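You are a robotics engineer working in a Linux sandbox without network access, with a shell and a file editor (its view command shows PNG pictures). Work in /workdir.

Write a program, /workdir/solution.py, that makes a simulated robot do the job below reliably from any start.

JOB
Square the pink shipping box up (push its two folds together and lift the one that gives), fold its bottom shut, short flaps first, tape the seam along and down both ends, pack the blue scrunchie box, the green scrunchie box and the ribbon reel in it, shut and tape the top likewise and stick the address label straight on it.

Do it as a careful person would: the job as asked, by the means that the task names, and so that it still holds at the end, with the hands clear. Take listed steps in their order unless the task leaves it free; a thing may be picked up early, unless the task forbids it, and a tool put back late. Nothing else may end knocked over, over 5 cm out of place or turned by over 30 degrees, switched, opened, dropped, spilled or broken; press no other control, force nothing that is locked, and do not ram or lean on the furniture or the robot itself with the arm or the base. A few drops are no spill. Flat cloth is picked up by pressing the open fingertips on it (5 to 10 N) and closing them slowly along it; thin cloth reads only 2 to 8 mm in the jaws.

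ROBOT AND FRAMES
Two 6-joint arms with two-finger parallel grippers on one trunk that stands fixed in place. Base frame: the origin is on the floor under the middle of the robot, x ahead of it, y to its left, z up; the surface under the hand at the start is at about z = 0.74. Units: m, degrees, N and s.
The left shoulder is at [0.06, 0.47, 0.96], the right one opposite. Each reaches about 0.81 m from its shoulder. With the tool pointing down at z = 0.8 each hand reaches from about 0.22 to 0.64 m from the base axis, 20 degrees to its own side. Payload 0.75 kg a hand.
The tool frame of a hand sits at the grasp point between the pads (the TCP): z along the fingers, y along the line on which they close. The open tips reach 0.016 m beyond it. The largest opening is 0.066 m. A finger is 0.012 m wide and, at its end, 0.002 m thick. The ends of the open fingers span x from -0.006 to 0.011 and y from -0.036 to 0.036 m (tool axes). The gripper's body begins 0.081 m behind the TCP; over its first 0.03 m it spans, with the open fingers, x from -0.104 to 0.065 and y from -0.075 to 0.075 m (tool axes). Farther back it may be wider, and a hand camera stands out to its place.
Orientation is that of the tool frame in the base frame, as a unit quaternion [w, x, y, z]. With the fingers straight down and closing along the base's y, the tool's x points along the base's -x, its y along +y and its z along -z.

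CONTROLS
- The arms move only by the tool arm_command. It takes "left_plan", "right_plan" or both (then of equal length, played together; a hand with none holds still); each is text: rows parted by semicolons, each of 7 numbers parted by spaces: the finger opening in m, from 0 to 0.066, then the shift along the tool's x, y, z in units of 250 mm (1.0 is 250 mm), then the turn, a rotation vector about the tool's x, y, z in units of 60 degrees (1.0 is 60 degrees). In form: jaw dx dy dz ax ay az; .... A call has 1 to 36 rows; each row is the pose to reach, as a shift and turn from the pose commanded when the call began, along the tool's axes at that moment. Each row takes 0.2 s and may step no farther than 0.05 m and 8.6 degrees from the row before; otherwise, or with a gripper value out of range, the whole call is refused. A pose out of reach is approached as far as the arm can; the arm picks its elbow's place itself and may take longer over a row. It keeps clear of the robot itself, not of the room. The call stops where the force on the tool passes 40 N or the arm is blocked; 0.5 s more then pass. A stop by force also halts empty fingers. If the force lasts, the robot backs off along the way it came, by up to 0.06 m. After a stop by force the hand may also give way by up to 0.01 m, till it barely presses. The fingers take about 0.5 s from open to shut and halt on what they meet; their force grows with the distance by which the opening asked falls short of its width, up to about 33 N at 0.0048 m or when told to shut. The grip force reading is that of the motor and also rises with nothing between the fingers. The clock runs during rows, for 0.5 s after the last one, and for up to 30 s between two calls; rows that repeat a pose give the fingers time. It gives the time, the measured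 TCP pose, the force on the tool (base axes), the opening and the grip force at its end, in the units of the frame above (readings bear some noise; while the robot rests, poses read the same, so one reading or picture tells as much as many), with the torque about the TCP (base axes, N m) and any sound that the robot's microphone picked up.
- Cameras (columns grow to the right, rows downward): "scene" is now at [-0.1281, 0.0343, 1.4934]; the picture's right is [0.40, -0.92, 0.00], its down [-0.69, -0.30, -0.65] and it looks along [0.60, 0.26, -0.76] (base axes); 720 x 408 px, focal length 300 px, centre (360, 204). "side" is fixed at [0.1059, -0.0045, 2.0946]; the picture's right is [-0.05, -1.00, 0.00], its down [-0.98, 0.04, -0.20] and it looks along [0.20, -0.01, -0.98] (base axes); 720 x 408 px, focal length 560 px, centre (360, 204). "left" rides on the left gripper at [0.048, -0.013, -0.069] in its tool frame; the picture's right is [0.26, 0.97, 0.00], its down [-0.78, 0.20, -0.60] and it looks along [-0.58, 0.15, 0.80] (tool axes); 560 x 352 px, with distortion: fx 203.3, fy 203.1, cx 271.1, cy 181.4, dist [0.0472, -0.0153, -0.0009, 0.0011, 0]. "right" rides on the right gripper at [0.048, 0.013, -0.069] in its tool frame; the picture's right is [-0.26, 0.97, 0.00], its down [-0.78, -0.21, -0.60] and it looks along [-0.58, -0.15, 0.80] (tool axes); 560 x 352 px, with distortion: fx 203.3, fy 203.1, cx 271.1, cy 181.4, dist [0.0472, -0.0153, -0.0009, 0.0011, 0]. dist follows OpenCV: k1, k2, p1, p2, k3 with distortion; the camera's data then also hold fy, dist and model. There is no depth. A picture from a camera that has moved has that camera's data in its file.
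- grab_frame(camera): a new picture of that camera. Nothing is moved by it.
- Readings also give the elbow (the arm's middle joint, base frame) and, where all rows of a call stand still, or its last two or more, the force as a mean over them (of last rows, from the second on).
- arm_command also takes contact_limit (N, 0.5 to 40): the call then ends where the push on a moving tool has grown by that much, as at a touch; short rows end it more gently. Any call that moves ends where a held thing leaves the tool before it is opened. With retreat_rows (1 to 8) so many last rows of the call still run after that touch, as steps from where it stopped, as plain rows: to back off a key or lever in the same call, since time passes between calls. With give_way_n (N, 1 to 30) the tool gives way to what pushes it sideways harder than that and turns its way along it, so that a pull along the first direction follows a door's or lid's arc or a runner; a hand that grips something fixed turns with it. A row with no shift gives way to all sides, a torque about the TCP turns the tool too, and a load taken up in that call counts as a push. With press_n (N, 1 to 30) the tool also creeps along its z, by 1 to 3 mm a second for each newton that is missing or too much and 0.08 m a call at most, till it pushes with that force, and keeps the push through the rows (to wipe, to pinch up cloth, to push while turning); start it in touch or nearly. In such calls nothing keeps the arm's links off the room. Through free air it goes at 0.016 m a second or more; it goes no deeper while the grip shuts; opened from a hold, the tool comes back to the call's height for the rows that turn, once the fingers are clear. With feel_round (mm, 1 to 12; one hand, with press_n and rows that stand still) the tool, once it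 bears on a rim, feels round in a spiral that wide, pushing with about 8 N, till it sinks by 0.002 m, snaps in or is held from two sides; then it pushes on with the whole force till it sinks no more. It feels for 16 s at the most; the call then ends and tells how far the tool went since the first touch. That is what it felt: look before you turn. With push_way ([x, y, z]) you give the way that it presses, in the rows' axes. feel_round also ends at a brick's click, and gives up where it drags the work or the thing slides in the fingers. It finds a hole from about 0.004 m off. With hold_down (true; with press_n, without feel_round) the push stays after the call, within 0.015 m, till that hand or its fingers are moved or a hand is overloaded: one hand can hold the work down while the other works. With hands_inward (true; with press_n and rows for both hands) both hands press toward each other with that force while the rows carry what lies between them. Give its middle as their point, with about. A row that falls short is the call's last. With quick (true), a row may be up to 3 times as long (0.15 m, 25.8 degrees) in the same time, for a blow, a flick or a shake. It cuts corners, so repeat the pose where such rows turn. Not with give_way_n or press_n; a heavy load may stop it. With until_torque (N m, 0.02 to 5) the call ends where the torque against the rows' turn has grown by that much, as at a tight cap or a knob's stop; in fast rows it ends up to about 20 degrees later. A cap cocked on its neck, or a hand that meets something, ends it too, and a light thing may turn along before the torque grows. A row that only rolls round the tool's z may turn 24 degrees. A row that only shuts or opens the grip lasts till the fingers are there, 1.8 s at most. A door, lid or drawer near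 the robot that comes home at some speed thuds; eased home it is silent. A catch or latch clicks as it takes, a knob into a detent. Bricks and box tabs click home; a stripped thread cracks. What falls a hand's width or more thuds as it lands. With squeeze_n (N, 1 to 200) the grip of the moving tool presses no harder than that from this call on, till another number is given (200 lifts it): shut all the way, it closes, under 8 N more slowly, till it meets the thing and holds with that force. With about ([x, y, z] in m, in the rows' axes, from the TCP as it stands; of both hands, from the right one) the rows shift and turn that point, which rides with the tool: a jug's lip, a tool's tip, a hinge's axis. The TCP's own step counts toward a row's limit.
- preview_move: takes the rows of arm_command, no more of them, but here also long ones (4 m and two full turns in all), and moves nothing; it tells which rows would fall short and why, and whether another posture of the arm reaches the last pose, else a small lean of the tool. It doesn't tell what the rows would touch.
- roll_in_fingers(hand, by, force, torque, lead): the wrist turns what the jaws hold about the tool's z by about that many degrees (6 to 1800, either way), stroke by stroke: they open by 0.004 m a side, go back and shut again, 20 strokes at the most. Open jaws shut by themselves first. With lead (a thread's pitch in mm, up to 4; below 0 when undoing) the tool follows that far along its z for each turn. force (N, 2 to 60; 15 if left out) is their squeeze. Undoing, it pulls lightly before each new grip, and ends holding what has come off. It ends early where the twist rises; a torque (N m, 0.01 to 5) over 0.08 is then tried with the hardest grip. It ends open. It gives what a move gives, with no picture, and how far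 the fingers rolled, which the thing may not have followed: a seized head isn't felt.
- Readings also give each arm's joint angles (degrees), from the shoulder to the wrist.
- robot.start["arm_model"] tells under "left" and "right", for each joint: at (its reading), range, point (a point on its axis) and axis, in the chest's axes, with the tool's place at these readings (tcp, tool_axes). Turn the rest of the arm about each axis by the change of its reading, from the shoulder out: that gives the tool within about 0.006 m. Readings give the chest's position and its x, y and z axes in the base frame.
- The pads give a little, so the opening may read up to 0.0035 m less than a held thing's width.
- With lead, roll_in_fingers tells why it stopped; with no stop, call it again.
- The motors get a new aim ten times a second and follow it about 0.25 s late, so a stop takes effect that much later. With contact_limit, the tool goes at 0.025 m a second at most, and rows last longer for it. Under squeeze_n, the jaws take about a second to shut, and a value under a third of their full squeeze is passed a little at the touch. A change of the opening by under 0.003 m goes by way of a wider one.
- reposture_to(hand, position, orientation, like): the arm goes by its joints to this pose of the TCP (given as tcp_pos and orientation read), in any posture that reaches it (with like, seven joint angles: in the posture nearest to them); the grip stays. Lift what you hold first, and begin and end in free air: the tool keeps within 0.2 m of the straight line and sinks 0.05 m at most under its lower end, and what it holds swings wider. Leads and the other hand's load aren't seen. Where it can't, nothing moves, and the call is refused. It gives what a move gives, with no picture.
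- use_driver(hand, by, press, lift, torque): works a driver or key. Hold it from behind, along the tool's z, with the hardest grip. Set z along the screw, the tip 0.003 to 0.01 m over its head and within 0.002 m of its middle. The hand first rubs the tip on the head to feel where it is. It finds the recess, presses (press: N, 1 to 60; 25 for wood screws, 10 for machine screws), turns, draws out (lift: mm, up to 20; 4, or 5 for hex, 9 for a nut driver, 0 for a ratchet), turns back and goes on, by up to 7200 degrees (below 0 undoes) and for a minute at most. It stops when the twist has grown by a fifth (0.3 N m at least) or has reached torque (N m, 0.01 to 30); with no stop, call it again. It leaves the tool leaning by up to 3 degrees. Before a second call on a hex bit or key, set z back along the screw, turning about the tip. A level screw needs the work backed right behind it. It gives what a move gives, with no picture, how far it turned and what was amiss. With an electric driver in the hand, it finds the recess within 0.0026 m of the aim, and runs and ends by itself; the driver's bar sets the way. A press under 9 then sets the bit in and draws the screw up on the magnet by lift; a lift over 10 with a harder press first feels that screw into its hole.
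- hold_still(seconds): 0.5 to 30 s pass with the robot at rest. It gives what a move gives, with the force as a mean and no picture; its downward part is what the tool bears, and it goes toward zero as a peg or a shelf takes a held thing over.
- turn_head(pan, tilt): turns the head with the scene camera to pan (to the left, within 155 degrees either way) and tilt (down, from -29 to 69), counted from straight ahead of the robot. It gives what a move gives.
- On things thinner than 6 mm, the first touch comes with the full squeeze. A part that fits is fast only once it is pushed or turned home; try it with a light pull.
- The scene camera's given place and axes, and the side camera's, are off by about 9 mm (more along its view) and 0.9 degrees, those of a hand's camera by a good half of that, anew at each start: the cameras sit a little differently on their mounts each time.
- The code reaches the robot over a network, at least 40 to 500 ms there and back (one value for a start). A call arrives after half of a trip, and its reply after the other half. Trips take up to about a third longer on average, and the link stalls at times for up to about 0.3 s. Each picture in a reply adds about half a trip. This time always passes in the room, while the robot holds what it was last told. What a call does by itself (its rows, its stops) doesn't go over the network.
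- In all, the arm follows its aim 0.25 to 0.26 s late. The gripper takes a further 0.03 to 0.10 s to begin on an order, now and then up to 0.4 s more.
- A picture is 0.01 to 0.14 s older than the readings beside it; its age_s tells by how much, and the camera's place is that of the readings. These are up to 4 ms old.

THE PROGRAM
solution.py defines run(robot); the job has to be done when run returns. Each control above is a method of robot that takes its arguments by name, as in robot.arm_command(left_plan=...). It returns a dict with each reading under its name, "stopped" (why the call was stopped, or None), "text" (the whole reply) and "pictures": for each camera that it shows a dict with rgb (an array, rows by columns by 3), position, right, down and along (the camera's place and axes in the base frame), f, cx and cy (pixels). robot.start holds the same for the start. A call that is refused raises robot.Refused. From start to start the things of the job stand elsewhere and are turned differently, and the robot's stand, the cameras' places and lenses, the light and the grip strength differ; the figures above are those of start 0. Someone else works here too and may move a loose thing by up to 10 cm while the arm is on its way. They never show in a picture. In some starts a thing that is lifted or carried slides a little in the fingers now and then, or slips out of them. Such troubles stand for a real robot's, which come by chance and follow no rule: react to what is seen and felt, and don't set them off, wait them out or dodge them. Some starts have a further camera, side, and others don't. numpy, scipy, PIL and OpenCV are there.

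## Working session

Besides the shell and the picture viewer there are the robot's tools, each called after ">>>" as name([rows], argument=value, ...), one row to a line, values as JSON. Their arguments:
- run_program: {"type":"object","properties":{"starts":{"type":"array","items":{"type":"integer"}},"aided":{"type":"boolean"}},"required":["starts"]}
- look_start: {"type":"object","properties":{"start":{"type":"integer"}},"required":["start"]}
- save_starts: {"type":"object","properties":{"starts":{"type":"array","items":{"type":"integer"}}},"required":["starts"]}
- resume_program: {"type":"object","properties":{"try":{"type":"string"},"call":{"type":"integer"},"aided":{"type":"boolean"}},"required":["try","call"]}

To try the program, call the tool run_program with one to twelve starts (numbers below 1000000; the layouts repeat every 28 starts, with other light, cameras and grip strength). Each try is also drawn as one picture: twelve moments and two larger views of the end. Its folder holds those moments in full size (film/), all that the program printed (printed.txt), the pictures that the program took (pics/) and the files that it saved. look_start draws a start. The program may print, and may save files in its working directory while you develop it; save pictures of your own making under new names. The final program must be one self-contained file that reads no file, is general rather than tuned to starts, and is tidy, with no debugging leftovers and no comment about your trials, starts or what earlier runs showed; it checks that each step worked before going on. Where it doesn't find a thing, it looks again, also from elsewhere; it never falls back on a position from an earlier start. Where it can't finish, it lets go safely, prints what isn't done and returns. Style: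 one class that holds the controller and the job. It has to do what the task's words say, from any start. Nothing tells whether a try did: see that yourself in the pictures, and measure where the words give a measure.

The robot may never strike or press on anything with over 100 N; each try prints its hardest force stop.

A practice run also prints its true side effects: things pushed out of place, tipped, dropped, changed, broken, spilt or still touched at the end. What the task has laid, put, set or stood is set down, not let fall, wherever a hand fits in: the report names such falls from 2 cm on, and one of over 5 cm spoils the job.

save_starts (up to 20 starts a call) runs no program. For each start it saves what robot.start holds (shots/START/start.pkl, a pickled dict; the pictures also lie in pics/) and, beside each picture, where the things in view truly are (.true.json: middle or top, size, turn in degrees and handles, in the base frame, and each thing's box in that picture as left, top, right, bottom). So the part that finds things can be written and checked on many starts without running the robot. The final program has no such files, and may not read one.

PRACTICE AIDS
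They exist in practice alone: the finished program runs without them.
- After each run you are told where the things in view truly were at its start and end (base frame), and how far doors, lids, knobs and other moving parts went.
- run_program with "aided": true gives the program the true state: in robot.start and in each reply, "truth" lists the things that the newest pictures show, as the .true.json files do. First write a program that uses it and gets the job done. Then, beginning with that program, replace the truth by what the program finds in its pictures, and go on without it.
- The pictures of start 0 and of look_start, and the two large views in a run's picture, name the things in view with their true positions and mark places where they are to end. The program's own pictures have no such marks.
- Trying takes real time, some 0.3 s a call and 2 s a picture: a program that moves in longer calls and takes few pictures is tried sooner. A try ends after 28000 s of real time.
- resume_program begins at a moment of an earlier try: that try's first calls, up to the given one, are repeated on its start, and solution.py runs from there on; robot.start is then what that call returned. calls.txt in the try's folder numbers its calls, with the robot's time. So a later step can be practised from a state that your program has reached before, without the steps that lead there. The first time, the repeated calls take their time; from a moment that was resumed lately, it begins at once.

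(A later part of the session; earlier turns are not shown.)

```bash
cd /workdir; cat dev/p3_look.py; cat dev/dbg.py; sed -n 1,60p dev/p0_head.py
```

```text
    # ------------------------------------------------------------------ looking

    def look(self, camera):
        picture = self.robot.grab_frame(camera=camera)["pictures"][camera]
        view = View(camera, picture, None if camera == "scene" else self.read_joints(camera))
        view.correct(self.error[camera])
        if camera not in self.grey:
            self.grey[camera] = np.median(view.table_grey(), axis=0)
        view.grey = self.grey[camera]
        return view

    def put_on_map(self, name, place):
        self.things[name], self.walls[name] = place, footprint(name, place)
        for x, y, yaw, length, width, _ in self.walls[name] if name in (*ITEMS, "flat box") else ():
            corners = brick(x, y, yaw, length, width, 0)
            self.leaflet = max(self.leaflet, corners[corners[:, 1] < -0.02, 0].max(initial=0) + 0.005)

    def find(self, name, view):
        """Searches a view for a thing, and notes its place."""
        layers, region, yaws, least, parts = THINGS[name]
        guess, score = view.search(layers, region, yaws)
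        if score >= least:
            reaches = (4, 3, 2) if view.name == "scene" else (12, 6, 3, 2)
            self.put_on_map(name, fit([(view, *part) for part in parts], guess, (0.008, 0.008, 6), reaches)[0])
        return score >= least

    def confirm(self, name, view, least=0.18):
        """Measures a thing from near by, where it was last seen or wherever the view shows it.
        Of a scrunchie box the two sides will do."""
        allowed = 0.0105 if name in ITEMS[:2] else 0.0028
        for attempt in range(2):
            place, doubt, agree = fit([(view, *part) for part in THINGS[name][4]], self.things[name], (0.01, 0.01, 6), (16, 8, 4, 2))
            if agree.mean() > least and np.linalg.norm(doubt[:2]) < allowed and (name == "reel" or doubt[2] < 2):
                self.put_on_map(name, place)
                return True
            if attempt or not self.find(name, view):
                return False

    def inspect(self, hand, name, poses):
        """Measures a thing with the hand's camera from the first of these poses that shows it well."""
        poses = [pose for pose in poses if self.fits(hand, [pose], stretch=0.59) > 0] or poses[:1]
        for pose in poses:
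            self.bring(**{hand: pose})
            if self.confirm(name, self.look(hand), 0.18 if pose is poses[-1] else 0.27):
                return
        raise Failed(f"the {name} is no longer where it was")

    def survey(self, *names, hands=HANDS):
        """Finds things with the scene camera; for what that misses, the hands' cameras look from above."""
        view = self.look("scene")
        missing = [name for name in names if not self.find(name, view)]
        if missing:
            self.park(*hands)
            view = self.look("scene")
            missing = [name for name in missing if not self.find(name, view)]
        for hand, x, y in (("left", 0.28, 0.2), ("left", 0.42, 0.1), ("right", 0.28, -0.15), ("right", 0.42, -0.4)):
            if missing and hand in hands:
                self.bring(**{hand: (vec(x, y, 1.04), tool(-UP, x=vec(-1, 0, 0)))})
                near = self.look(hand)
                missing = [name for name in missing if not self.find(name, near)]
                self.park(hand)
        if missing:
            raise Failed("cannot find the " + " and the ".join(missing))
        return view

    def viewpoints(self, hand, target, count):
        """Postures, as unlike each other as may be, from which the hand's camera sees the flat box."""
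        options = []
        for tilt, way, far, roll in product((8, 25, 42, 55), range(0, 360, 30), (0.24, 0.32, 0.4), range(0, 360, 30)):
            along = sin(tilt) * heading(way) - cos(tilt) * UP
            R = tool(along, x=heading(roll)) @ ry(10)
            p = target - far * along - R @ vec(0.048, 0, -0.069)
            q = inverse(hand, p, R)
            if (q is not None and 0.86 < p[2] < 1.12 and abs(q[3]) < 95 and 20 < q[4] < 112 and abs(q[5]) < 150
                    and 28 < q[2] < 130 and p[0] > 0.24 and MIRROR[hand] * p[1] < 0.12 and self.room(hand, p, R) > 0.06):
                options.append(q)
        options = np.array(options)
        chosen = [options[np.argmin(options[:, 5])]]
        while len(chosen) < count:
            apart = np.linalg.norm((options[:, None] - chosen) * (2, 2, 1.5, 1, 1.3, 0.7), axis=2).min(1)
            chosen.append(options[np.argmax(apart)])
        return sorted(chosen, key=lambda q: q[5])

    def calibrate(self, attempt):
        """Works out how far the joints and cameras are off, from pictures of the flat box and the fingertips."""
        self.jaw.update(dict.fromkeys(HANDS, OPEN))
        self.take_stock()
        views = [self.look("scene")]
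        before = self.things["flat box"]
        for hand in HANDS:
            for q in self.viewpoints(hand, vec(*before[:2], TABLE), 7):
                self.travel(**{hand: q})
                views.append(self.look(hand))
            self.park(hand)
            own = [view for view in views if view.name == hand]
            self.grey[hand] = np.median(np.vstack([view.table_grey() for view in own]), axis=0)
            for view in own:
                view.grey = self.grey[hand]
        self.survey("flat box")
        if np.abs((self.things["flat box"] - before) / (0.003, 0.003, 0.8)).max() > 1:
            raise Failed("the flat box was moved while the cameras measured it")
        part = {"left": slice(3, 15), "right": slice(15, 27), "scene": slice(27, 33)}

        def cameras(x):
            for view in views:
                view.correct(x[part[view.name]])

        def tips(view):
            return lambda x: fingertips(*forward(view.name, view.joints + x[part[view.name]][:6]))

        terms = [(view, *THINGS["flat box"][4][0]) for view in views] + [(view, dark, tips(view)) for view in views[1:]]
        arm = (1.2, 0.7, 0.7, 3, 1.3, 1.3, 4, 4, 9, 0.5, 0.5, 0.5)
        x, _, agree = fit(terms, (*before, *np.zeros(30)), (0.012, 0.012, 1.5, *arm, *arm, 6, 6, 10, 0.6, 0.6, 0.6),
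                          (36, 28, 20, 12, 6, 3, 2), cameras)
        if min(np.median(agree[1:8]), np.median(agree[8:15])) < 0.35:
            raise Failed("the cameras' pictures of the flat box do not agree")
        self.error = {camera: x[numbers] for camera, numbers in part.items()}
        for hand in HANDS:
            self.joints[hand] = self.joints[hand] + self.error[hand][:6] - self.offset[hand]
            self.offset[hand] = self.error[hand][:6]
        self.take_stock()

    def take_stock(self):
        """Maps the table and all that lies on it."""
        view = self.survey(*THINGS)
        self.edges = view.table_edges()
        self.walls["dresser"] = [(0.76, self.edges[1] + 0.43, 0, 0.8, 0.8, 0.865), (0.84, self.edges[1] + 0.46, 0, 0.8, 0.8, 1.33)]

    def see_box(self, shape, guess, spread, cameras=("scene",)):
        """Fits the opened box, given by its place and further numbers; searches round the guess if it is not there."""
        views = [self.look(camera) for camera in cameras]
        best = None
        for shift in sorted(product((0, -1, 1), repeat=3), key=lambda s: np.abs(s).sum()):
            start = vec(*guess)
            start[:3] += np.multiply(shift, (0.06, 0.06, 22))
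            x, _, agree = fit([(view, pink, shape) for view in views], start, spread, (12, 8, 5, 3, 2))
            if best is None or agree.mean() > best[1]:
                best = x, agree.mean()
            if best[1] > 0.6:
                break
        if best[1] < 0.3:
            raise Failed("the box does not look as it should")
        return best[0]

    def set_box(self, place):
        self.box = vec(*place)
        tall = self.rim() + FLAP * cos(min(self.flaps)) + 0.003
        self.walls["box"] = [(*place[:3], LONG + 2 * CARD + SHORT * abs(cos(place[3])), SHORT * sin(place[3]) + 2 * CARD, tall)]

    def see_standing(self, *cameras, doubt=1.0):
        """Measures the standing box; gives how far it lies from where it was thought to be."""
        was = self.box
        self.set_box(self.see_box(lambda place: standing_carton(place, self.upright, self.flaps), was,
                                  doubt * vec(0.01, 0.01, 3, 2), cameras or ("scene",)))
        return np.linalg.norm((self.box - was)[:3] * (1, 1, 0.002))

    def rim(self):
        """The height of the standing box's long upper creases."""
        return 0.838 if self.upright else 0.912

    def frame(self):
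        """The standing box's middle at the height of its rim, and its long and short axes."""
        return vec(*self.box[:2], self.rim()), heading(self.box[2]), heading(self.box[2] + 90)


import pickle, time, os, builtins
_LOG=[]
def log(*a):
    if not _LOG: _LOG.append(open('log.txt','w'))
    builtins.print(*a,file=_LOG[0],flush=True)
def f3(v): return '['+' '.join('%.3f'%x for x in v)+']'
def f1(v): return '['+' '.join('%.1f'%x for x in v)+']'
def f0(v): return '['+' '.join('%.0f'%x for x in v)+']'
class Counted:
    def __init__(s,r,n=0): s._r=r; s.n=n; s.start=r.start; s.Refused=r.Refused; s.truth=r.start.get('truth'); s.known={}; s.take(s.truth,0)
    def take(s,truth,t):
        for x in truth or []:
            k=x['name']
            if k=='scrunchie box':
                near=[n for n in s.known if n.startswith(k)]; 
                if len(near)<2 and all(np.linalg.norm(vec(*s.known[n]['centre'])-x['centre'])>0.02 for n in near): k+=str(len(near))
                else: k=min(near,key=lambda n:np.linalg.norm(vec(*s.known[n]['centre'])-x['centre']))
            s.known[k]=x|{'t':t}
    def __getattr__(s,k):
        f=getattr(s._r,k)
        def g(**kw):
            s.n+=1
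            try: o=f(**kw); s.reply=o
            except s.Refused as ex: log('#%d REFUSED'%s.n,k,str(ex)[:200]); raise
            if 'truth' in o: s.truth=o['truth']; s.take(s.truth,o.get('t'))
            return o
        return g
class Dev(Packer):
    verbose=False
    def send(s,rows,options):
        ok=Packer.send(s,rows,options); s.trace(rows[0],ok)
        with open('forces.pkl','ab') as f:
            for h in rows[0]: pickle.dump(dict(n=s.robot.n,h=h,ok=ok,sent=s.sent[h],q=s.read_joints(h),aim=s.joints[h],off=s.offset[h],way=s.way[h],F=s.last[h+'_wrist_force'],T=s.last[h+'_torque'],w=s.width(h),carried=s.carried[h]),f)
        return ok
    def trace(s,hs,ok=True):
        r=s.last
        extra=[l for l in r['text'].split('\n') if l and not l.startswith(('t:','left_','right_','chest','head','left joints','right joints','truth','stops so far'))]
        for h in hs if s.verbose or not ok else ():
            p,R=s.aim(h); p2,R2=s.here(h)
            log('#%d t%.0f'%(s.robot.n,r['t']),h[0],f3(p),'e',f1((p2-p)*1e3),f1(turn_of(R2@R.T)),'F',f0(r[h+'_wrist_force']),'w%.1f'%(1e3*r[h+'_gripper_width']),'q',f0(s.read_joints(h)))
        if extra and not (len(extra)==1 and 'heard: rip' in extra[0] and 'thud' not in extra[0]): log('   #%d >>'%s.robot.n,' | '.join(extra)[:200])
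    def look(s,camera):
        v=Packer.look(s,camera)
        pickle.dump(dict(name=camera,pic=s.robot.reply['pictures'][camera],joints=v.joints,error=s.error[camera].copy(),grey=v.grey,truth=s.robot.truth,known=s.robot.known,t=s.last['t'],things=dict(s.things),box=s.box,tools={h:s.here(h) for h in HANDS}),open('view_%03d_%s.pkl'%(s.robot.n,camera),'wb'))
        return v
    def snap(s,*cams):
        for c in cams: r=s.robot.grab_frame(camera=c)
    def T(s,name):
        l=[t for t in s.robot.truth or [] if t['name']==name]; return l[0] if l else None
    def info(s,tag='',cam=None):
        if cam: s.snap(cam)
        o=[]
        for t in s.robot.truth or []:
            n=t['name']
            if n=='pink shipping box': o.append('BOX %s yaw %s tilt %s'%(f3(t['centre']),t['yaw'],t['tilt']))
            elif n.startswith('pink') and 'now' in t: o.append('%s=%g'%(n.split()[3][0].upper()+n.split()[4][0],t['now']+0.0)) if abs(t['now'])>0.15 and n[-9:] not in('back wall','ight wall') else None
        log('   #%d'%s.robot.n,tag,' '.join(sorted(o,key=lambda x:(len(x)<12,x[1],x))))
    def note(s,tag):
        s.info('%s t%.0f short %s %s'%(tag,s.last['t'],f0(s.short('left')*1e3),f0(s.short('right')*1e3)))
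    def save(s,name,text=''):
        while os.path.exists('ck_%s.pkl'%name) and not DRY: name+='x'
        log('==',name,'call',s.robot.n,text)
        pickle.dump((s.robot.n,{k:v for k,v in s.__dict__.items() if k not in('robot','last')}|{'_truth':s.robot.truth,'_known':s.robot.known}),open('ck_%s.pkl'%name,'wb'))
    def err(s,*names):
        K=s.robot.known; o=[]
        for n in names or s.things:
            p=s.things[n]
            c=[t for k,t in K.items() if k.startswith({'flat box':'pink shipping box','reel':'ribbon reel','gun':'red tape gun','label':'address label'}.get(n,'scrunchie box')) and (n!='flat box' or k=='pink shipping box')]
            if not c: continue
            t=min(c,key=lambda t:np.linalg.norm(vec(*t['centre'][:2])-p[:2])); q=vec(*t['centre'][:2])+(0.075*heading(t['yaw'])[:2] if n=='flat box' else 0)
            o.append('%s %s %.1f'%(n,f0(1e3*(p[:2]-q)),0 if n=='reel' else wrap(p[2]-t['yaw'],90)))
        log('   ERR',' | '.join(o))
    def remove(s,name,*a):
        log('remove',name,f3(s.things[name]),a[0],a[1][1:],f3(a[2]),'t%.0f'%s.last['t']); Packer.remove(s,name,*a)
    def confirm(s,name,view,*a):
        ok=Packer.confirm(s,name,view,*a); ok or log('confirm',name,ok); return ok
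    def see_box(s,shape,guess,spread,cameras=('scene',)):
        V=[]; lk=s.look; s.look=lambda c:V.append(lk(c)) or V[-1]
        try: x=Packer.see_box(s,shape,guess,spread,cameras)
        finally: del s.look
        _,sd,ag=fit([(v,pink,shape) for v in V],x,spread,(2,))
        s.info('box %s %s ag %s'%(f3(x[:2]),f1(x[2:]),f0(ag*100))); return x
    def tbox(s):
        b=s.T('pink shipping box')
        if not b: return None
        return vec(*b['centre'])+(-1 if s.upright else 1)*0.0765*heading(b['yaw']+90),heading(b['yaw']),heading(b['yaw']+90),b['yaw']
    def gun_note(s,slip,agree,placed):
        log('   gun slip',slip is not None and f1(slip[:2])+f0(1e3*slip[2:]),'ag',f0(100*agree),'gf%.0f'%s.last['right_grip_force'])
    def roll_note(s): s.G('L%s'%f0(1e3*s.short('left')))
    def G(s,tag=''):
        g=s.T('red tape gun'); t=s.tbox(); c,e,n=s.frame(); P=s.here('right'); m=np.array([e,n,UP])@(P[0]+P[1]@s.contact['right']-c-0.003*UP); o=''
        if g and t and g.get('handles'):
            F=np.array([t[1],t[2],UP]); ctr=F@(vec(*g['centre'])-t[0]*(1,1,0)-s.rim()*UP-0.003*UP); d=F@(vec(*g['centre'])-g['handles'][0])
            lean=np.degrees(np.arctan2(d[0],-d[2]))-10.8; u=vec(sin(lean),0,-cos(lean)); v=vec(cos(lean),0,sin(lean)); um=np.array([e,n,UP])@P[1]@s.gun_axes[:,0]
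            sk=d[1]/np.linalg.norm(d); o='true %s lean %.0f/%.0f tilt %d box %.0f,%.0f,%.0f sk %.1f'%(f0(1e3*(ctr+0.141*u-0.051*v)),lean,np.degrees(np.arctan2(um[0],-um[2])),g['tilt'],1e3*e@(t[0]-c),1e3*n@(t[0]-c),wrap(t[3]-s.box[2],180),np.degrees(sk))
        log('   #%d'%s.robot.n,tag,'at',f0(1e3*m[::2]),o,'w%.1f'%(1e3*s.width('right')),' '.join(re.findall(r'heard:(.*)',s.last['text'])).replace('rip,','r').replace('rip','r'))
    def items_note(s):
        t=s.tbox()
        if t: log('   items',*('%s %s %.0f/%.0f'%(x['name'][:3],f0(1e3*np.array([t[1],t[2],UP])@(x['centre']-t[0]*(1,1,0))),wrap(x['yaw']-t[3]-90,180),x['tilt']) for x in s.robot.truth if x['name'] in('scrunchie box','ribbon reel') and np.linalg.norm(x['centre']-t[0])<0.12))
    def label_note(s,tag):
        t=s.T('address label'); u=s.T('label feeder'); b=s.tbox()
        log('   #%d'%s.robot.n,tag,'e',f0(1e3*s.short('left')),'w%.1f'%(1e3*s.width('left')),t and (t['centre'],wrap(t['yaw']+90,180),t['tilt'],t['foot_top_z']),u and (u['centre'][:2],u['yaw']),b and b[3])
    def persist(s,step,hands=HANDS,tries=4):
        def logged(k):
            try: return step(k)
            except Failed as ex:
                import traceback; log('FAILED #%d t%.0f'%(s.robot.n,s.last['t']),ex,' < '.join('%s:%d'%(f.name,f.lineno) for f in traceback.extract_tb(ex.__traceback__)[:0:-1][:3])); s.snap('scene')
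                if DRY: raise RuntimeError
                raise
        return Packer.persist(s,logged,hands,min(tries,TRIES))
    def do(s,a=0,b=99):
        if not a: s.last=s.robot.turn_head(pan=-5,tilt=52); s.park(*HANDS)
        for k,(name,step) in list(enumerate(s.steps()))[a:b]:
            s.persist(step); s.save('s%d'%(k+1),'%s t%.0f'%(name,s.last['t']))
            if not k: s.err()
TRIES=3
def begin(robot,ck=None):
    s=Dev(Counted(robot))
    if ck:
        n,d=pickle.load(open('/workdir/runs/%s/ck_%s.pkl'%ck,'rb')); s.robot.n=n; s.__dict__.update(d); s.flaps=vec(*s.flaps); s.robot.known=d['_known']|s.robot.known
    return s

DRY=bool(os.environ.get('DRY'))
if DRY:
    Dev.sees_flat=lambda s,h:True; Dev.see_box=lambda s,sh,g,*a:vec(*g); Dev.calibrate=lambda s,k:s.take_stock(); Dev.confirm=lambda s,*a:True
    Dev.clasp=lambda s,h,a,b:s.grip(h,0) or True; Dev.carry=lambda s,h,n,t,w,**o:s.go(**{h:w},**o)
    _sv=Packer.survey; Dev.survey=lambda s,*n,**k:_sv(s,*n) if not s.things else None
    _k=[0]
    def _span(s): _k[0]+=1; return 0.3-0.006*_k[0] if 'flat box' in s.things else 0.217
    _rl=Packer.roll; Dev.roll=lambda s,*a,**k:_rl(s,*a,**k) or True; Dev.span=_span; Dev.width=lambda s,h:0.019 if s.carried[h] and h=='right' else Packer.width(s,h); _tm=Packer.tape_missing; Dev.tape_missing=lambda s:_tm(s) and []; _ib=Packer.in_box; Dev.in_box=lambda s,n:_ib(s,n) or True
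    Dev.see_label=lambda s,m,a,b:(m,s.box[2],0); Dev.see_held_gun=lambda s:None; _sh=Packer.short; Dev.short=lambda s,h:_sh(s,h)*(s.force[h] is FREE or not s.force[h].any())
    _sd=Packer.send
    def _send(s,rows,o):
        for h in rows[0]:
            worst=min((s.room(h,*forward(h,r[h][1]),r[h][3],('box','flat box','table')),i) for i,r in enumerate(rows))
            if worst[0]<0.002:
                import inspect; p,R=forward(h,rows[worst[1]][h][1]); W=s.walls; near=min(W,key=lambda k:1 if k in('box','flat box','table') else min(gap_to(w,p+hand_points(h,rows[worst[1]][h][3])@R.T).min() for w in W[k]))
                log('TIGHT',h,near,'%.0f'%(1e3*worst[0]),f3(p),[f.function for f in inspect.stack()[2:7] if f.function not in('go','move','travel','both','logged','persist')])
        return _sd(s,rows,o)
    Dev.send=_send

def run(robot):
    import traceback
    try: main(robot)
    except Exception as ex:
        if DRY: raise
        log('CRASH',repr(ex),' < '.join('%s:%d'%(f.name,f.lineno) for f in traceback.extract_tb(ex.__traceback__)[::-1]))
"""Squares, tapes, packs and labels the pink shipping box."""
import re
from contextlib import contextmanager
from functools import lru_cache, partial
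from itertools import islice, product

import cv2
import numpy as np
from scipy.ndimage import map_coordinates
from scipy.spatial.distance import cdist
from scipy.spatial.transform import Rotation

HANDS = ("left", "right")
TABLE = 0.74
UP = np.array([0.0, 0.0, 1.0])
FREE = np.zeros(3)  # no push
OPEN = 0.066
TIP = np.array([0.0035, 0.0, 0.016])  # the fingers' end in the tool frame

# Arms: six joints (waist, shoulder, elbow, forearm roll, wrist pitch, wrist roll), in degrees.
SHOULDER = {"left": np.array([0.06, 0.47, 0.96]), "right": np.array([0.06, -0.47, 0.96])}
MIRROR = {"left": -1, "right": 1}
JOINT_LOW = np.array([-175.0, -104, 2, -175, -105, -175])
JOINT_HIGH = np.array([175.0, 70, 178, 175, 126, 175])
RAISED = np.array([0, 0, 0, 0, -1e6, 0])  # postures like this one have the wrist bent up
FLANGE = np.array([[0.0, 0, 1], [0, 1, 0], [-1, 0, 0]])
SAG = np.array([0, 0.2, 0.08, 0.55, 0.5, 0])  # degrees per N m
GIVE = np.array([0.33, 0.16, 0.08, 0.6, 0.52, 1.0])  # degrees per N m of a push with the tool
DRAG = np.array([0.2, 0.62, 0.55, 0.28, 0.34, 0.27])  # degrees by which a moving joint trails
DRAG_PER_LOAD = np.array([0, 0.08, 0, 0, 0, 0])


class Failed(Exception):
    """A step did not work."""


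class Unreachable(Failed):
    """A pose lies beyond an arm's reach."""


class Spoilt(Failed):
    """A step went wrong in a way that trying again cannot mend."""


def vec(*parts):
    return np.array(parts, float)


def unit(v):
    v = np.asarray(v, float)
    return v / np.linalg.norm(v, axis=-1, keepdims=True)


def sin(deg):
    return np.sin(np.radians(deg))


def cos(deg):
    return np.cos(np.radians(deg))
```

```bash
cd /workdir; ls runs | tail -8; for s in 280 198; do echo ==== $s; grep -n "" runs/096_start$s/log.txt | sed -n '/held/,$p' | cut -c1-210 | head -120; done
```

```text
095_start290
095_start293
095_start294
095_start304
096_start198
096_start280
096_start287
096_start293
==== 280
32:   #115 held t295 short [-1 -4 1] [-1 -0 1] BOX [0.264 -0.230 0.864] yaw -67.0 tilt 90 Bb=90.3 Fb=90 Lb=90 Rb=90 Bt=0.2 Ft=1.3 Lt=-0.5 Lw=88.8
33:== s5 call 115 shutting its bottom t295
34:   ERR gun [14 7] 1.8
35:   gun slip [-3.6 0.4][-4 0 0 -0 1] ag [70 54] gf33
36:   #125 box [0.343 -0.195] [-66.8 88.8] ag [98] BOX [0.264 -0.230 0.864] yaw -67.0 tilt 90 Bb=90.3 Fb=90.3 Lb=90 Rb=90 Bt=0.2 Ft=1.2 Lt=-0.4 Lw=88.8
37:== t0 call 125 
38:   #126 L[-1 -4 0] at [140 -49] true [137 2 -47] lean 8/10 tilt 90 box 2,-10,-0 sk -0.2 w21.8 
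39:   #127 L[-1 -4 0] at [114 -19] true [120 4 -17] lean 12/10 tilt 91 box 2,-10,-0 sk 0.5 w22.1  r r
40:   #128 L[-1 -4 0] at [109 1] true [116 4 3] lean 11/9 tilt 92 box 2,-10,-0 sk 1.6 w22.1  r
41:   #129 L[-1 -4 0] at [99 10] true [97 5 11] lean 7/8 tilt 91 box 2,-10,-0 sk 0.8 w21.8 
42:   #130 L[-1 -4 0] at [31 10] true [27 3 11] lean 7/8 tilt 90 box 2,-10,-0 sk -0.3 w21.8  r r
43:   #131 box [0.344 -0.195] [-66.9 89.4] ag [72] BOX [0.264 -0.230 0.864] yaw -67.0 tilt 90 Bb=90.3 Fb=90.3 Lb=90.1 Rb=90.1 Bt=0.2 Ft=1.2 Lt=-0.4 Lw=88.8
44:   #135 box [0.344 -0.196] [-67.0 88.1] ag [78] BOX [0.264 -0.230 0.864] yaw -67.0 tilt 90 Bb=90.3 Fb=90.3 Lb=90 Rb=90 Bt=0.2 Lt=-0.4 Lw=88.7
45:   #136 L[-1 -4 3] at [-150 1] true [-151 3 2] lean 18/19 tilt 89 box -0,-11,-0 sk -2.0 w21.8  r r r r
46:   #137 L[-2 -5 4] at [-132 -11] true [-133 8 -12] lean 65/66 tilt 89 box -0,-11,-0 sk -1.4 w21.8 
47:   #138 L[-1 -5 4] at [-116 -42] true [-127 11 -47] lean 64/66 tilt 90 box 7,-10,1 sk -2.7 w21.8  r r
48:   #140 >> heard: snap
49:   #151 box [0.346 -0.202] [-64.9 88.2] ag [90] BOX [0.268 -0.237 0.864] yaw -66.0 tilt 90 Bb=90.3 Fb=90.2 Lb=90 Rb=90 Ft=1.1 Lw=88.7
50:   tape seam 1111111111111111111 left end 11111 right end 11111
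51:== s6 call 152 taping its bottom t387
52:   #153 box [0.346 -0.202] [-64.8 88.2] ag [89] BOX [0.268 -0.237 0.864] yaw -66.0 tilt 90 Bb=90.3 Fb=90.2 Lb=90 Rb=90 Ft=1.1 Lw=88.7
53:   #155 box [0.346 -0.202] [-64.7 88.2] ag [88] BOX [0.268 -0.237 0.864] yaw -66.0 tilt 90 Bb=90.3 Fb=90.2 Lb=90 Rb=90 Lt=-0.4 Lw=88.7
54:   #157 carried 223 t398 short [-4 1 -7] [2 -1 2] BOX [0.267 -0.238 0.880] yaw -65.0 tilt 90 Bb=90.3 Fb=90.2 Lb=90 Rb=90 Bt=0.4 Lt=-0.4 Lw=88.8
55:   #159 carried 226 t410 short [6 3 -2] [-2 -2 -3] BOX [0.408 -0.078 0.809] yaw -90.0 tilt 89 Bb=90.2 Fb=90.2 Lb=89.9 Rb=89.9 Bt=0.4 Lt=-0.4 Lw=88.8
56:   #160 carried 225 t412 short [7 3 4] [-3 -1 4] BOX [0.408 -0.078 0.790] yaw -91.0 tilt 90 Bb=90.2 Fb=90.2 Lb=89.9 Rb=89.9 Ft=1.1 Lt=-0.4 Lw=88.8
57:   #164 box [0.336 -0.075] [-89.3 89.9] ag [62] BOX [0.408 -0.078 0.790] yaw -90.0 tilt 90 Rb=89.9 Bt=0.4 Ft=1.1 Lt=-0.4
58:== s7 call 164 turning it over t428
59:   #174 box [0.341 -0.074] [-88.7 88.8] ag [66] BOX [0.408 -0.078 0.790] yaw -90.0 tilt 90 Bb=90.2 Fb=90.2 Rb=89.9 Bt=0.4 Ft=1.1 Lt=-0.4 Lw=88.8
60:   #176 down t453 short [-3 -1 -0] [-1 1 3] BOX [0.407 -0.078 0.793] yaw -90.0 tilt 91 Bb=90.2 Fb=90.2 Lb=89.9 Rb=89.9 Bt=-1.3 Ft=1.1 Lw=88.8
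61:   #180 area 35.0 t460 short [-2 -1 0] [-1 1 4] BOX [0.405 -0.075 0.790] yaw -89.0 tilt 90 Bb=90.2 Fb=90.2 Lb=89.9 Bt=-1.5 Ft=1.1 Lt=-0.4 Lw=88.8
62:   items scr [45 15 764] 1/0
63:== s8 call 180 packing the blue box t460
64:   #190 box [0.336 -0.073] [-88.8 88.9] ag [56] BOX [0.405 -0.075 0.790] yaw -89.0 tilt 90 Bb=90.2 Fb=90.2 Lb=89.9 Bt=-1.5 Ft=1.1 Lt=-0.4 Lw=88.8
65:   #192 down t486 short [-2 -2 2] [-1 1 4] BOX [0.405 -0.075 0.790] yaw -89.0 tilt 90 Bb=90.2 Fb=90.2 Lb=89.9 Rb=89.9 Bt=-1.7 Ft=1.1 Lt=-0.4 Lw=88.8
66:   #196 area 50.7 t493 short [-2 1 1] [-1 1 5] BOX [0.405 -0.075 0.790] yaw -89.0 tilt 90 Bb=90.1 Fb=90.2 Lb=89.9 Bt=-1.4 Ft=1.1 Lt=-0.4 Lw=88.8
67:   items scr [46 14 764] 1/0 scr [-24 17 764] 0/7
68:== s9 call 196 packing the green box t493
69:   #206 box [0.336 -0.073] [-88.4 88.5] ag [56] BOX [0.405 -0.075 0.790] yaw -89.0 tilt 90 Fb=90.2 Lb=89.9 Rb=89.9 Bt=-1.4 Ft=1.1 Lt=-0.4 Lw=88.8
70:   #208 down t518 short [-2 -1 -2] [-2 1 5] BOX [0.402 -0.076 0.790] yaw -90.0 tilt 90 Bb=90.1 Fb=90.2 Lb=89.8 Rb=89.9 Bt=-1.5 Ft=1.1 Lt=-0.4 Lw=88.8
71:   #212 area 19.7 t524 short [-1 2 -1] [-2 1 5] BOX [0.402 -0.076 0.790] yaw -90.0 tilt 90 Bb=90.1 Fb=90.2 Lb=89.8 Bt=-1.5 Ft=1.1 Lt=-0.4 Lw=88.8
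72:   items scr [46 15 764] 2/0 scr [-24 18 764] 0/7 rib [2 31 795] -15/0
73:== s10 call 212 packing the reel t524
74:   #215 bent t531 short [3 -2 2] [2 -0 3] BOX [0.403 -0.077 0.790] yaw -90.0 tilt 90 Bb=90.1 Fb=90.1 Lb=89.8 Rb=89.8 Ft=1.1 Lt=124.7 Rt=124.5 Lw=88.8
75:   #218 short flaps t559 short [-1 0 -1] [0 2 -1] BOX [0.403 -0.077 0.790] yaw -90.0 tilt 90 Fb=90 Lb=89.7 Rb=89.7 Bt=-1.5 Ft=1 Lt=76 Rt=76.3 Lw=88.8
76:== g1 call 218 
77:   #221 box [0.329 -0.074] [-88.8 89.8] ag [85] BOX [0.403 -0.077 0.790] yaw -90.0 tilt 90 Bb=90 Fb=90 Lb=89.7 Rb=89.7 Bt=-1.5 Ft=1 Lt=76 Rt=76.3 Lw=88.8
78:   #228 box [0.345 -0.197] [-66.2 89.4] ag [75 53] BOX [0.410 -0.171 0.790] yaw -67.0 tilt 90 Bb=90 Fb=90 Lb=89.7 Rb=89.7 Bt=-1.4 Ft=0.2 Lt=75.9 Rt=76.3 Lw=88.8
79:   #230 pressed t587 short [2 -4 3] [1 2 2] BOX [0.411 -0.171 0.790] yaw -66.0 tilt 90 Bb=90 Fb=90 Lb=89.7 Rb=89.7 Bt=-1.4 Ft=0.2 Lt=94.7 Rt=90.5 Lw=88.8
80:   #231 long 30 w2.6 t589 short [4 1 4] [-0 4 1] BOX [0.409 -0.167 0.791] yaw -65.0 tilt 90 Bb=90 Fb=90 Lb=89.7 Rb=89.7 Bt=-1.4 Ft=26.7 Lt=95.6 Rt=91.8 Lw=88.8
81:   #232 long 73 w2.6 t592 short [3 -2 8] [-0 3 0] BOX [0.409 -0.169 0.791] yaw -65.0 tilt 90 Bb=89.9 Fb=90 Lb=89.7 Rb=89.7 Bt=-1.4 Ft=67.2 Lt=96.4 Rt=92.3 Lw=88.8
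82:#234 t596 l [0.343 -0.110 0.862] e [0.0 -0.0 -0.0] [0.0 0.0 0.0] F [0 2 4] w11.6 q [72 49 91 36 -51 -92]
83:   #234 >> left hand out of reach, approached as far as the arm can: row 1 (row 1: the arm can't take that pose from this posture; short by 0.0 m and 3.0 degrees)
84:   #238 long 30 w2.6 t604 short [2 -3 5] [-1 4 3] BOX [0.410 -0.165 0.790] yaw -67.0 tilt 90 Bb=90 Fb=90 Rb=89.7 Bt=26.1 Ft=90.3 Lt=90 Rt=90 Lw=88.8
85:   #239 long 73 w3.3 t607 short [1 -6 10] [-0 2 3] BOX [0.408 -0.166 0.790] yaw -66.0 tilt 90 Fb=90 Lb=89.7 Rb=89.7 Bt=63.8 Ft=90.3 Lt=92.5 Rt=90 Lw=88.8
86:   #244 held t621 short [-3 -10 8] [2 1 2] BOX [0.409 -0.167 0.790] yaw -67.0 tilt 90 Bb=90 Fb=90 Lb=89.7 Bt=76.2 Ft=82.7 Lt=89.4 Rt=89.1 Lw=88.8
87:== s11 call 244 shutting its top t621
88:   ERR gun [15 6] 1.3
89:#250 t634 r [0.401 -0.467 0.862] e [0.0 -0.0 -0.0] [0.0 0.0 0.0] F [-8 -0 2] w0.0 q [-8 -0 154 -32 -24 15]
90:   #250 >> stopped in row 9 (right hand): the held thing left the tool; the commanded pose is now the measured one
91:FAILED #250 t634 the tape gun did not stay in the right hand, or it met something carry:784 < take_gun:1644 < begin_tape:1773
92:   ERR gun [16 6] 1.6
93:   gun slip [-3.6 0.4][-3 -0 0 -0 1] ag [72 62] gf33
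94:   #264 box [0.348 -0.194] [-66.2 88.9] ag [83] BOX [0.409 -0.167 0.790] yaw -67.0 tilt 90 Bb=90 Fb=90 Lb=89.7 Bt=68.6 Ft=78.9 Lt=89.2 Rt=88.8 Lw=88.8
95:== t1 call 264 
96:   #265 L[-4 -12 12] at [135 -49] true [134 1 -46] lean 8/9 tilt 90 box -1,-9,-1 sk -0.5 w21.8 
97:   #266 L[-4 -12 12] at [113 -19] true [121 5 -15] lean 12/10 tilt 91 box -1,-9,-1 sk 1.7 w22.4  r r
98:   #267 L[-4 -12 12] at [104 1] true [112 5 5] lean 11/8 tilt 92 box -0,-9,0 sk 2.5 w22.4 
99:   #268 L[-4 -12 10] at [88 9] true [89 7 12] lean 8/8 tilt 95 box 0,-10,-1 sk 5.4 w21.8 
100:   #269 L[-4 -11 9] at [29 9] true [30 7 11] lean 8/8 tilt 95 box 0,-10,-1 sk 4.6 w21.8 
101:   #270 box [0.347 -0.195] [-66.7 89.6] ag [78] BOX [0.409 -0.168 0.790] yaw -67.0 tilt 90 Bb=90 Fb=90 Lb=89.7 Bt=73.3 Ft=90.3 Lt=90 Rt=90 Lw=88.8
102:   #274 box [0.347 -0.194] [-66.8 89.4] ag [69] BOX [0.409 -0.168 0.790] yaw -67.0 tilt 90 Bb=90 Fb=90 Lb=89.7 Bt=44.6 Ft=90.3 Lt=90 Rt=90 Lw=88.8
103:   #275 >> heard: snap
104:   #275 L[-3 -5 4] at [-132 2] true [-121 9 5] lean 25/22 tilt 90 box -0,-9,-0 sk -0.4 w22.4  snap
105:   #276 L[-3 -5 4] at [-134 -12] true [-134 3 -14] lean 65/66 tilt 91 box -0,-9,-0 sk -0.0 w21.8 
106:   #277 L[-3 -6 4] at [-117 -44] true [-132 8 -47] lean 65/67 tilt 91 box 14,-8,1 sk -0.5 w21.8 
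107:   #278 L[-3 -6 4] at [-134 -9] true [-149 7 -13] lean 65/66 tilt 91 box 14,-8,1 sk -1.0 w21.8 
108:   #279 L[-3 -6 4] at [-110 -42] true [-137 15 -46] lean 64/66 tilt 91 box 26,-7,3 sk -2.7 w21.8 
109:   #280 L[-3 -6 4] at [-136 -7] true [-162 15 -12] lean 64/66 tilt 91 box 26,-7,3 sk -2.9 w21.8 
110:   #281 L[-3 -6 4] at [-100 -44] true [-133 14 -48] lean 64/66 tilt 91 box 32,-6,3 sk -2.7 w21.8 
111:   #282 L[-3 -6 4] at [-134 -10] true [-166 14 -14] lean 65/66 tilt 91 box 32,-6,3 sk -2.9 w21.8 
112:   #295 box [0.359 -0.224] [-64.6 89.9] ag [80] BOX [0.420 -0.195 0.790] yaw -65.0 tilt 90 Bb=90 Fb=90 Lb=89.7 Bt=42.1 Ft=53 Lt=88.1 Rt=87.4 Lw=88.7
113:   tape seam 0000000000000000000 left end 00000 right end 11111
114:FAILED #296 t742 no tape is seen on the seam and the left end tape:1837
115:   #299 box [0.360 -0.224] [-64.4 89.8] ag [80] BOX [0.420 -0.195 0.790] yaw -65.0 tilt 90 Bb=90 Fb=90 Lb=89.7 Bt=42.1 Ft=53 Lt=88.1 Rt=87.4 Lw=88.7
116:   ERR gun [15 7] 2.1
117:   gun slip [0.5 0.4][2 -1 0 0 -0] ag [81 53] gf33
118:   #312 box [0.360 -0.225] [-64.3 89.7] ag [96] BOX [0.421 -0.196 0.790] yaw -65.0 tilt 90 Bb=90 Fb=90 Lb=89.7 Bt=84.8 Ft=80 Lt=89.3 Rt=89.5 Lw=88.7
119:== t1x call 312 
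120:   #313 L[4 3 6] at [142 -48] true [143 1 -45] lean 9/10 tilt 91 box -0,-9,-1 sk -0.3 w21.8 
121:   #314 L[4 3 5] at [111 -18] true [121 8 -16] lean 10/9 tilt 91 box -6,-11,-2 sk 1.5 w21.8  r
122:   #315 L[4 3 5] at [110 -4] true [118 7 -1] lean 9/9 tilt 91 box -6,-11,-2 sk 1.2 w21.8 
123:   #316 L[4 3 3] at [108 2] true [115 6 3] lean 10/10 tilt 90 box -5,-11,-2 sk 0.4 w21.8  r
124:   #317 L[4 4 3] at [49 1] true [111 8 5] lean 19/12 tilt 88 box -36,-12,-2 sk 0.5 w23.8 
125:   #318 box [0.340 -0.191] [-66.0 88.3] ag [91] BOX [0.403 -0.166 0.790] yaw -66.0 tilt 90 Bb=90 Fb=90 Lb=89.7 Bt=88.8 Ft=86.5 Lt=89.6 Rt=89.6 Lw=88.7
126:#321 t792 r [0.436 -0.467 0.935] e [0.0 -0.0 -0.0] [0.0 0.0 0.0] F [0 -0 -6] w0.0 q [-0 -7 152 -2 -28 15]
127:   #321 >> heard: snap | stopped in row 24 (right hand): the held thing left the tool; the commanded pose is now the measured one
128:FAILED #323 t794 the roller has caught on the rim tape_over_rim:1746 < begin_tape:1781
129:   ERR gun [16 7] 2.2
130:   gun slip [-2.8 0.3][-2 1 0 -1 0] ag [70 53] gf33
131:   #345 box [0.338 -0.190] [-66.8 88.3] ag [90] BOX [0.401 -0.166 0.790] yaw -67.0 tilt 90 Bb=89.9 Fb=89.9 Lb=89.7 Bt=88.5 Ft=86.1 Lt=89.6 Rt=89.6 Lw=88.7
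132:== t1xx call 345 
133:   #346 L[4 4 3] at [139 -50] true [135 -0 -47] lean 8/9 tilt 90 box 2,-9,-0 sk -0.7 w21.8 
134:   #347 L[4 4 4] at [97 -18] true [122 2 -14] lean 7/8 tilt 91 box -27,-7,-1 sk 0.8 w21.8  r
135:   #348 L[4 4 4] at [95 -1] true [122 2 3] lean 6/7 tilt 91 box -27,-7,-1 sk 1.6 w21.8 
136:   #349 L[4 4 4] at [94 -3] true [118 1 1] lean 7/8 tilt 89 box -27,-7,-1 sk -0.5 w21.8 
137:   #350 L[4 4 4] at [50 -0] true [114 2 4] lean 19/12 tilt 89 box -44,-6,-1 sk 0.3 w23.8  r
138:   #351 box [0.324 -0.147] [-68.2 88.2] ag [79] BOX [0.387 -0.124 0.790] yaw -68.0 tilt 90 Bb=89.9 Fb=89.9 Lb=89.7 Bt=88.4 Ft=86 Lt=89.6 Rt=89.6 Lw=88.7
139:#354 t862 r [0.398 -0.464 0.887] e [0.0 -0.0 -0.0] [0.0 0.0 0.0] F [0 -1 -0] w0.0 q [-7 -5 157 -30 -26 15]
140:   #354 >> heard: snap, thud | stopped in row 25 (right hand): the held thing left the tool; the commanded pose is now the measured one
141:FAILED #354 t862 the roller has caught on the rim tape_over_rim:1746 < begin_tape:1781
142:FAILED #363 t893 the tape gun did not stay in the right hand, or it met something carry:784 < fetch_gun:1612 < take_gun:1623
143:FAILED #366 t898 the tape gun did not stay in the right hand, or it met something carry:784 < fetch_gun:1612 < take_gun:1623
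144:   #370 box [0.322 -0.149] [-67.2 89.8] ag [87] BOX [0.387 -0.124 0.790] yaw -68.0 tilt 90 Bb=89.8 Bt=88.1 Ft=85.7 Lt=89.5 Rt=89.6
145:FAILED #379 t924 the fingers missed the tape gun's handle fetch_gun:1611 < take_gun:1623 < begin_tape:1773
146:FAILED #395 t954 the fingers missed the tape gun's handle fetch_gun:1611 < take_gun:1623 < begin_tape:1773
147:FAILED #411 t984 the fingers missed the tape gun's handle fetch_gun:1611 < take_gun:1623 < begin_tape:1773
148:FAILED #414 t990 the fingers missed the tape gun's handle fetch_gun:1611 < take_gun:1623 < begin_tape:1773
149:CRASH Failed("the fingers missed the tape gun's handle") fetch_gun:1611 < take_gun:1623 < begin_tape:1773 < logged:2154 < persist:2024 < persist:2159 < tape:1828 < logged:2154 < persist:2024 < persist:2159 
==== 198
35:   #159 held t366 short [1 1 -0] [-1 -0 1] BOX [0.282 -0.228 0.864] yaw -66.0 tilt 90 Bb=89.6 Fb=88.4 Lb=89.7 Rb=89.7 Bt=2.6 Ft=0.3 Lt=-0.2 Lw=88.9
36:== s5 call 159 shutting its bottom t366
37:   ERR gun [5 9] 1.9
38:   gun slip [-1.6 0.6][-5 0 0 -1 1] ag [74 59] gf21
39:   #170 box [0.350 -0.193] [-66.0 88.8] ag [96] BOX [0.282 -0.228 0.864] yaw -66.0 tilt 90 Bb=90.3 Fb=90.3 Lb=90 Bt=2.6 Ft=0.3 Lt=-0.2 Lw=88.9
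40:== t0 call 170 
41:   #171 L[2 2 -1] at [142 -54] true [138 1 -53] lean 9/10 tilt 90 box 4,1,0 sk 0.0 w22.0 
42:   #172 L[2 2 -1] at [109 -21] true [121 2 -21] lean 13/10 tilt 91 box 3,1,0 sk 1.6 w23.0 
43:   #173 L[2 2 -1] at [141 -51] true [146 3 -52] lean 11/10 tilt 94 box 3,1,0 sk 3.1 w22.2 
44:   #174 L[1 2 -1] at [100 -21] true [120 1 -23] lean 16/10 tilt 93 box 3,1,0 sk 2.5 w23.8  r
45:   #175 L[1 2 -1] at [98 -6] true [121 2 -8] lean 16/10 tilt 92 box 3,1,0 sk 2.3 w24.0  r
46:   #176 L[1 3 -1] at [111 -2] true [122 3 -6] lean 12/10 tilt 92 box 3,1,0 sk 1.3 w22.7  r
47:   #177 L[1 3 -1] at [62 2] true [113 4 7] lean 29/14 tilt 83 box 3,1,0 sk 1.4 w27.2  r
48:   #178 box [0.349 -0.193] [-66.1 89.2] ag [92] BOX [0.282 -0.227 0.864] yaw -66.0 tilt 90 Bb=90.3 Fb=90.3 Lb=90 Bt=2.3 Ft=0.4 Lt=-0.2 Lw=89
49:   #182 box [0.413 -0.121] [-95.4 87.7] ag [40] BOX [0.330 -0.106 0.882] yaw -100.0 tilt 90 Bb=90 Fb=90.4 Lb=90.1 Bt=1.2 Ft=0.2 Lt=-0.2 Lw=88.5
50:   #185 >> heard: snap
51:FAILED #188 t433 the right hand cannot reach [0.424 0.019 1.101] reach:689 < lines:754 < go:761
52:   #193 box [0.399 -0.114] [-97.6 88.0] ag [86] BOX [0.326 -0.105 0.864] yaw -98.0 tilt 90 Bb=89.8 Fb=89.8 Lb=89.7 Rb=89.7 Ft=1.5
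53:   ERR gun [4 9] 1.2
54:   gun slip [-0.7 0.4][-4 -1 0 -0 1] ag [71 55] gf21
55:   #208 box [0.370 -0.145] [-82.3 89.6] ag [88] BOX [0.296 -0.161 0.864] yaw -81.0 tilt 90 Bb=89.6 Fb=90.3 Lb=90 Ft=1.6 Lt=-0.2 Lw=88.6
56:== t0x call 208 
57:   #209 L[1 2 -1] at [145 -50] true [140 -4 -50] lean 9/10 tilt 90 box 5,1,1 sk -0.6 w22.0 
58:   #210 L[1 2 -1] at [109 -22] true [118 0 -24] lean 13/9 tilt 92 box 5,1,1 sk 1.9 w23.0 
59:   #211 L[1 2 -1] at [137 -48] true [137 0 -51] lean 10/10 tilt 94 box 5,1,1 sk 2.8 w22.0 
60:   #212 L[1 2 -1] at [100 -22] true [123 -2 -25] lean 16/9 tilt 94 box 2,1,2 sk 2.1 w23.8  r
61:   #213 L[1 2 -1] at [99 -7] true [123 -1 -10] lean 16/9 tilt 94 box 2,1,2 sk 2.7 w23.8  r
62:   #214 L[0 2 -1] at [112 -2] true [121 -1 -7] lean 13/11 tilt 93 box 2,1,2 sk 2.1 w22.5  r
63:   #215 L[0 1 -1] at [58 4] true [110 8 7] lean 28/13 tilt 85 box 2,1,2 sk 1.6 w27.0  r
64:   #216 box [0.371 -0.141] [-81.5 91.7] ag [92] BOX [0.296 -0.160 0.864] yaw -80.0 tilt 90 Bb=89.5 Fb=90.3 Lb=90 Ft=1.6 Lt=-0.2 Lw=91.3
65:   #220 >> heard: snap
66:FAILED #223 t528 the left hand cannot reach [ 0.425 -0.074  0.961] reach:689 < lines:754 < go:761
67:   #227 box [0.369 -0.122] [-77.4 90.8] ag [88] BOX [0.297 -0.144 0.864] yaw -77.0 tilt 90 Bb=89.4 Fb=90 Lb=89.7 Ft=0.8 Lw=91.6
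68:   ERR gun [4 9] 2.0
69:   gun slip [0.3 0.6][-4 -2 1 -0 1] ag [79 50] gf21
70:   #242 box [0.363 -0.138] [-71.2 91.0] ag [89] BOX [0.294 -0.168 0.864] yaw -71.0 tilt 90 Bb=90.3 Fb=89.8 Lb=90 Ft=1.5 Lt=-0.2 Lw=91.6
71:== t0xx call 242 
72:   #243 L[4 1 -1] at [142 -49] true [137 0 -48] lean 8/9 tilt 91 box 6,2,0 sk 0.6 w22.0 
73:   #244 L[4 1 -1] at [109 -22] true [117 -0 -23] lean 12/9 tilt 91 box 6,2,0 sk 1.9 w22.5 
74:   #245 L[4 1 -1] at [141 -49] true [140 1 -49] lean 10/10 tilt 92 box 6,2,0 sk 1.9 w22.0 
75:   #246 L[3 1 -1] at [99 -23] true [117 1 -25] lean 16/10 tilt 93 box 6,2,0 sk 3.4 w23.5  r
76:   #247 L[3 1 -1] at [98 -8] true [117 1 -10] lean 16/10 tilt 93 box 6,2,0 sk 3.2 w23.5  r
77:   #248 L[3 1 -1] at [113 -5] true [117 3 -8] lean 13/11 tilt 93 box 6,2,0 sk 3.0 w22.2  r
78:   #249 L[3 1 -1] at [60 -0] true [111 6 4] lean 29/14 tilt 84 box 6,2,0 sk 2.7 w28.5  r r
79:   #252 >> heard: snap
80:FAILED #255 t610 the roller has caught on the rim tape_over_rim:1746 < begin_tape:1781
81:   ERR gun [4 9] 2.0
82:   gun slip [-2.6 0.4][-2 1 0 -1 1] ag [75 56] gf21
83:   #268 box [0.364 -0.138] [-72.4 91.7] ag [89] BOX [0.294 -0.168 0.864] yaw -71.0 tilt 90 Bb=90.3 Fb=90.1 Lb=90 Ft=1.5 Lt=-0.2 Lw=91.7
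84:== t0xxx call 268 
85:   #269 L[2 1 -1] at [139 -54] true [134 -3 -53] lean 9/10 tilt 90 box 5,0,1 sk -0.2 w22.0 
86:   #270 L[2 1 -1] at [106 -19] true [115 1 -20] lean 13/9 tilt 92 box 5,0,1 sk 1.7 w22.7 
87:   #271 L[2 1 -1] at [140 -50] true [142 -1 -51] lean 11/10 tilt 93 box 5,0,1 sk 1.5 w22.0 
88:   #272 L[2 1 -1] at [93 -19] true [119 1 -20] lean 17/9 tilt 93 box 5,0,1 sk 4.1 w23.8  r
89:   #273 L[3 1 -1] at [92 -3] true [116 1 -5] lean 17/9 tilt 93 box 5,0,1 sk 3.8 w23.8 
90:   #274 L[2 1 -1] at [105 -7] true [116 2 -11] lean 14/11 tilt 93 box 5,0,1 sk 3.8 w22.5  r
91:   #275 L[2 1 -1] at [59 2] true [108 10 7] lean 28/14 tilt 88 box 5,0,1 sk 4.8 w26.7  r r
92:   #276 box [0.365 -0.138] [-72.4 91.8] ag [91] BOX [0.294 -0.168 0.864] yaw -71.0 tilt 90 Bb=90.3 Fb=90.1 Lb=90 Ft=1.5 Lt=-0.2 Lw=91.7
93:   #277 >> heard: snap
94:   #280 box [0.321 -0.040] [-67.1 91.3] ag [86] BOX [0.253 -0.077 0.864] yaw -66.0 tilt 90 Bb=90.3 Fb=90.1 Lb=90 Ft=1.4 Lw=91.7
95:   #282 >> heard: snap
96:   #282 L[3 0 -0] at [-149 6] true [-45 -31 9] lean 31/20 tilt 83 box -51,21,-13 sk 15.0 w25.7  snap
97:#284 t674 r [0.264 0.108 1.120] e [0.0 0.0 -0.0] [0.0 0.0 0.0] F [-2 -21 -13] w21.5 q [83 41 32 133 -83 43]
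98:   #284 >> stopped in row 3 (right hand): the force on the tool passed its limit at 40 N (the readings are from after the stop); the commanded pose is now the measured one
99:FAILED #290 t694 the right hand cannot reach [0.243 0.137 1.099] reach:689 < lines:754 < go:761
100:#293 t701 l [0.524 0.210 1.480] e [-0.9 0.6 0.2] [0.0 0.0 0.0] F [12 -5 -2] w0.0 q [28 5 58 -100 -2 78]
101:#293 t701 r [0.270 -0.410 1.080] e [50.7 -48.1 -14.2] [-7.2 -10.5 -9.5] F [2 -1 -5] w50.0 q [9 -24 114 -8 81 22]
102:   #293 >> left hand out of reach, approached as far as the arm can: row 20 (row 20: the arm can't take that pose from this posture; short by 0.015 m and 4.0 degrees)
103:CRASH Unreachable('the right hand cannot reach [0.243 0.137 1.099]') reach:689 < lines:754 < go:761 < steer:1699 < roll:1712 < tape_left_end:1762 < tape:1831 < logged:2154 < persist:2024 < persist:2159 < do
```

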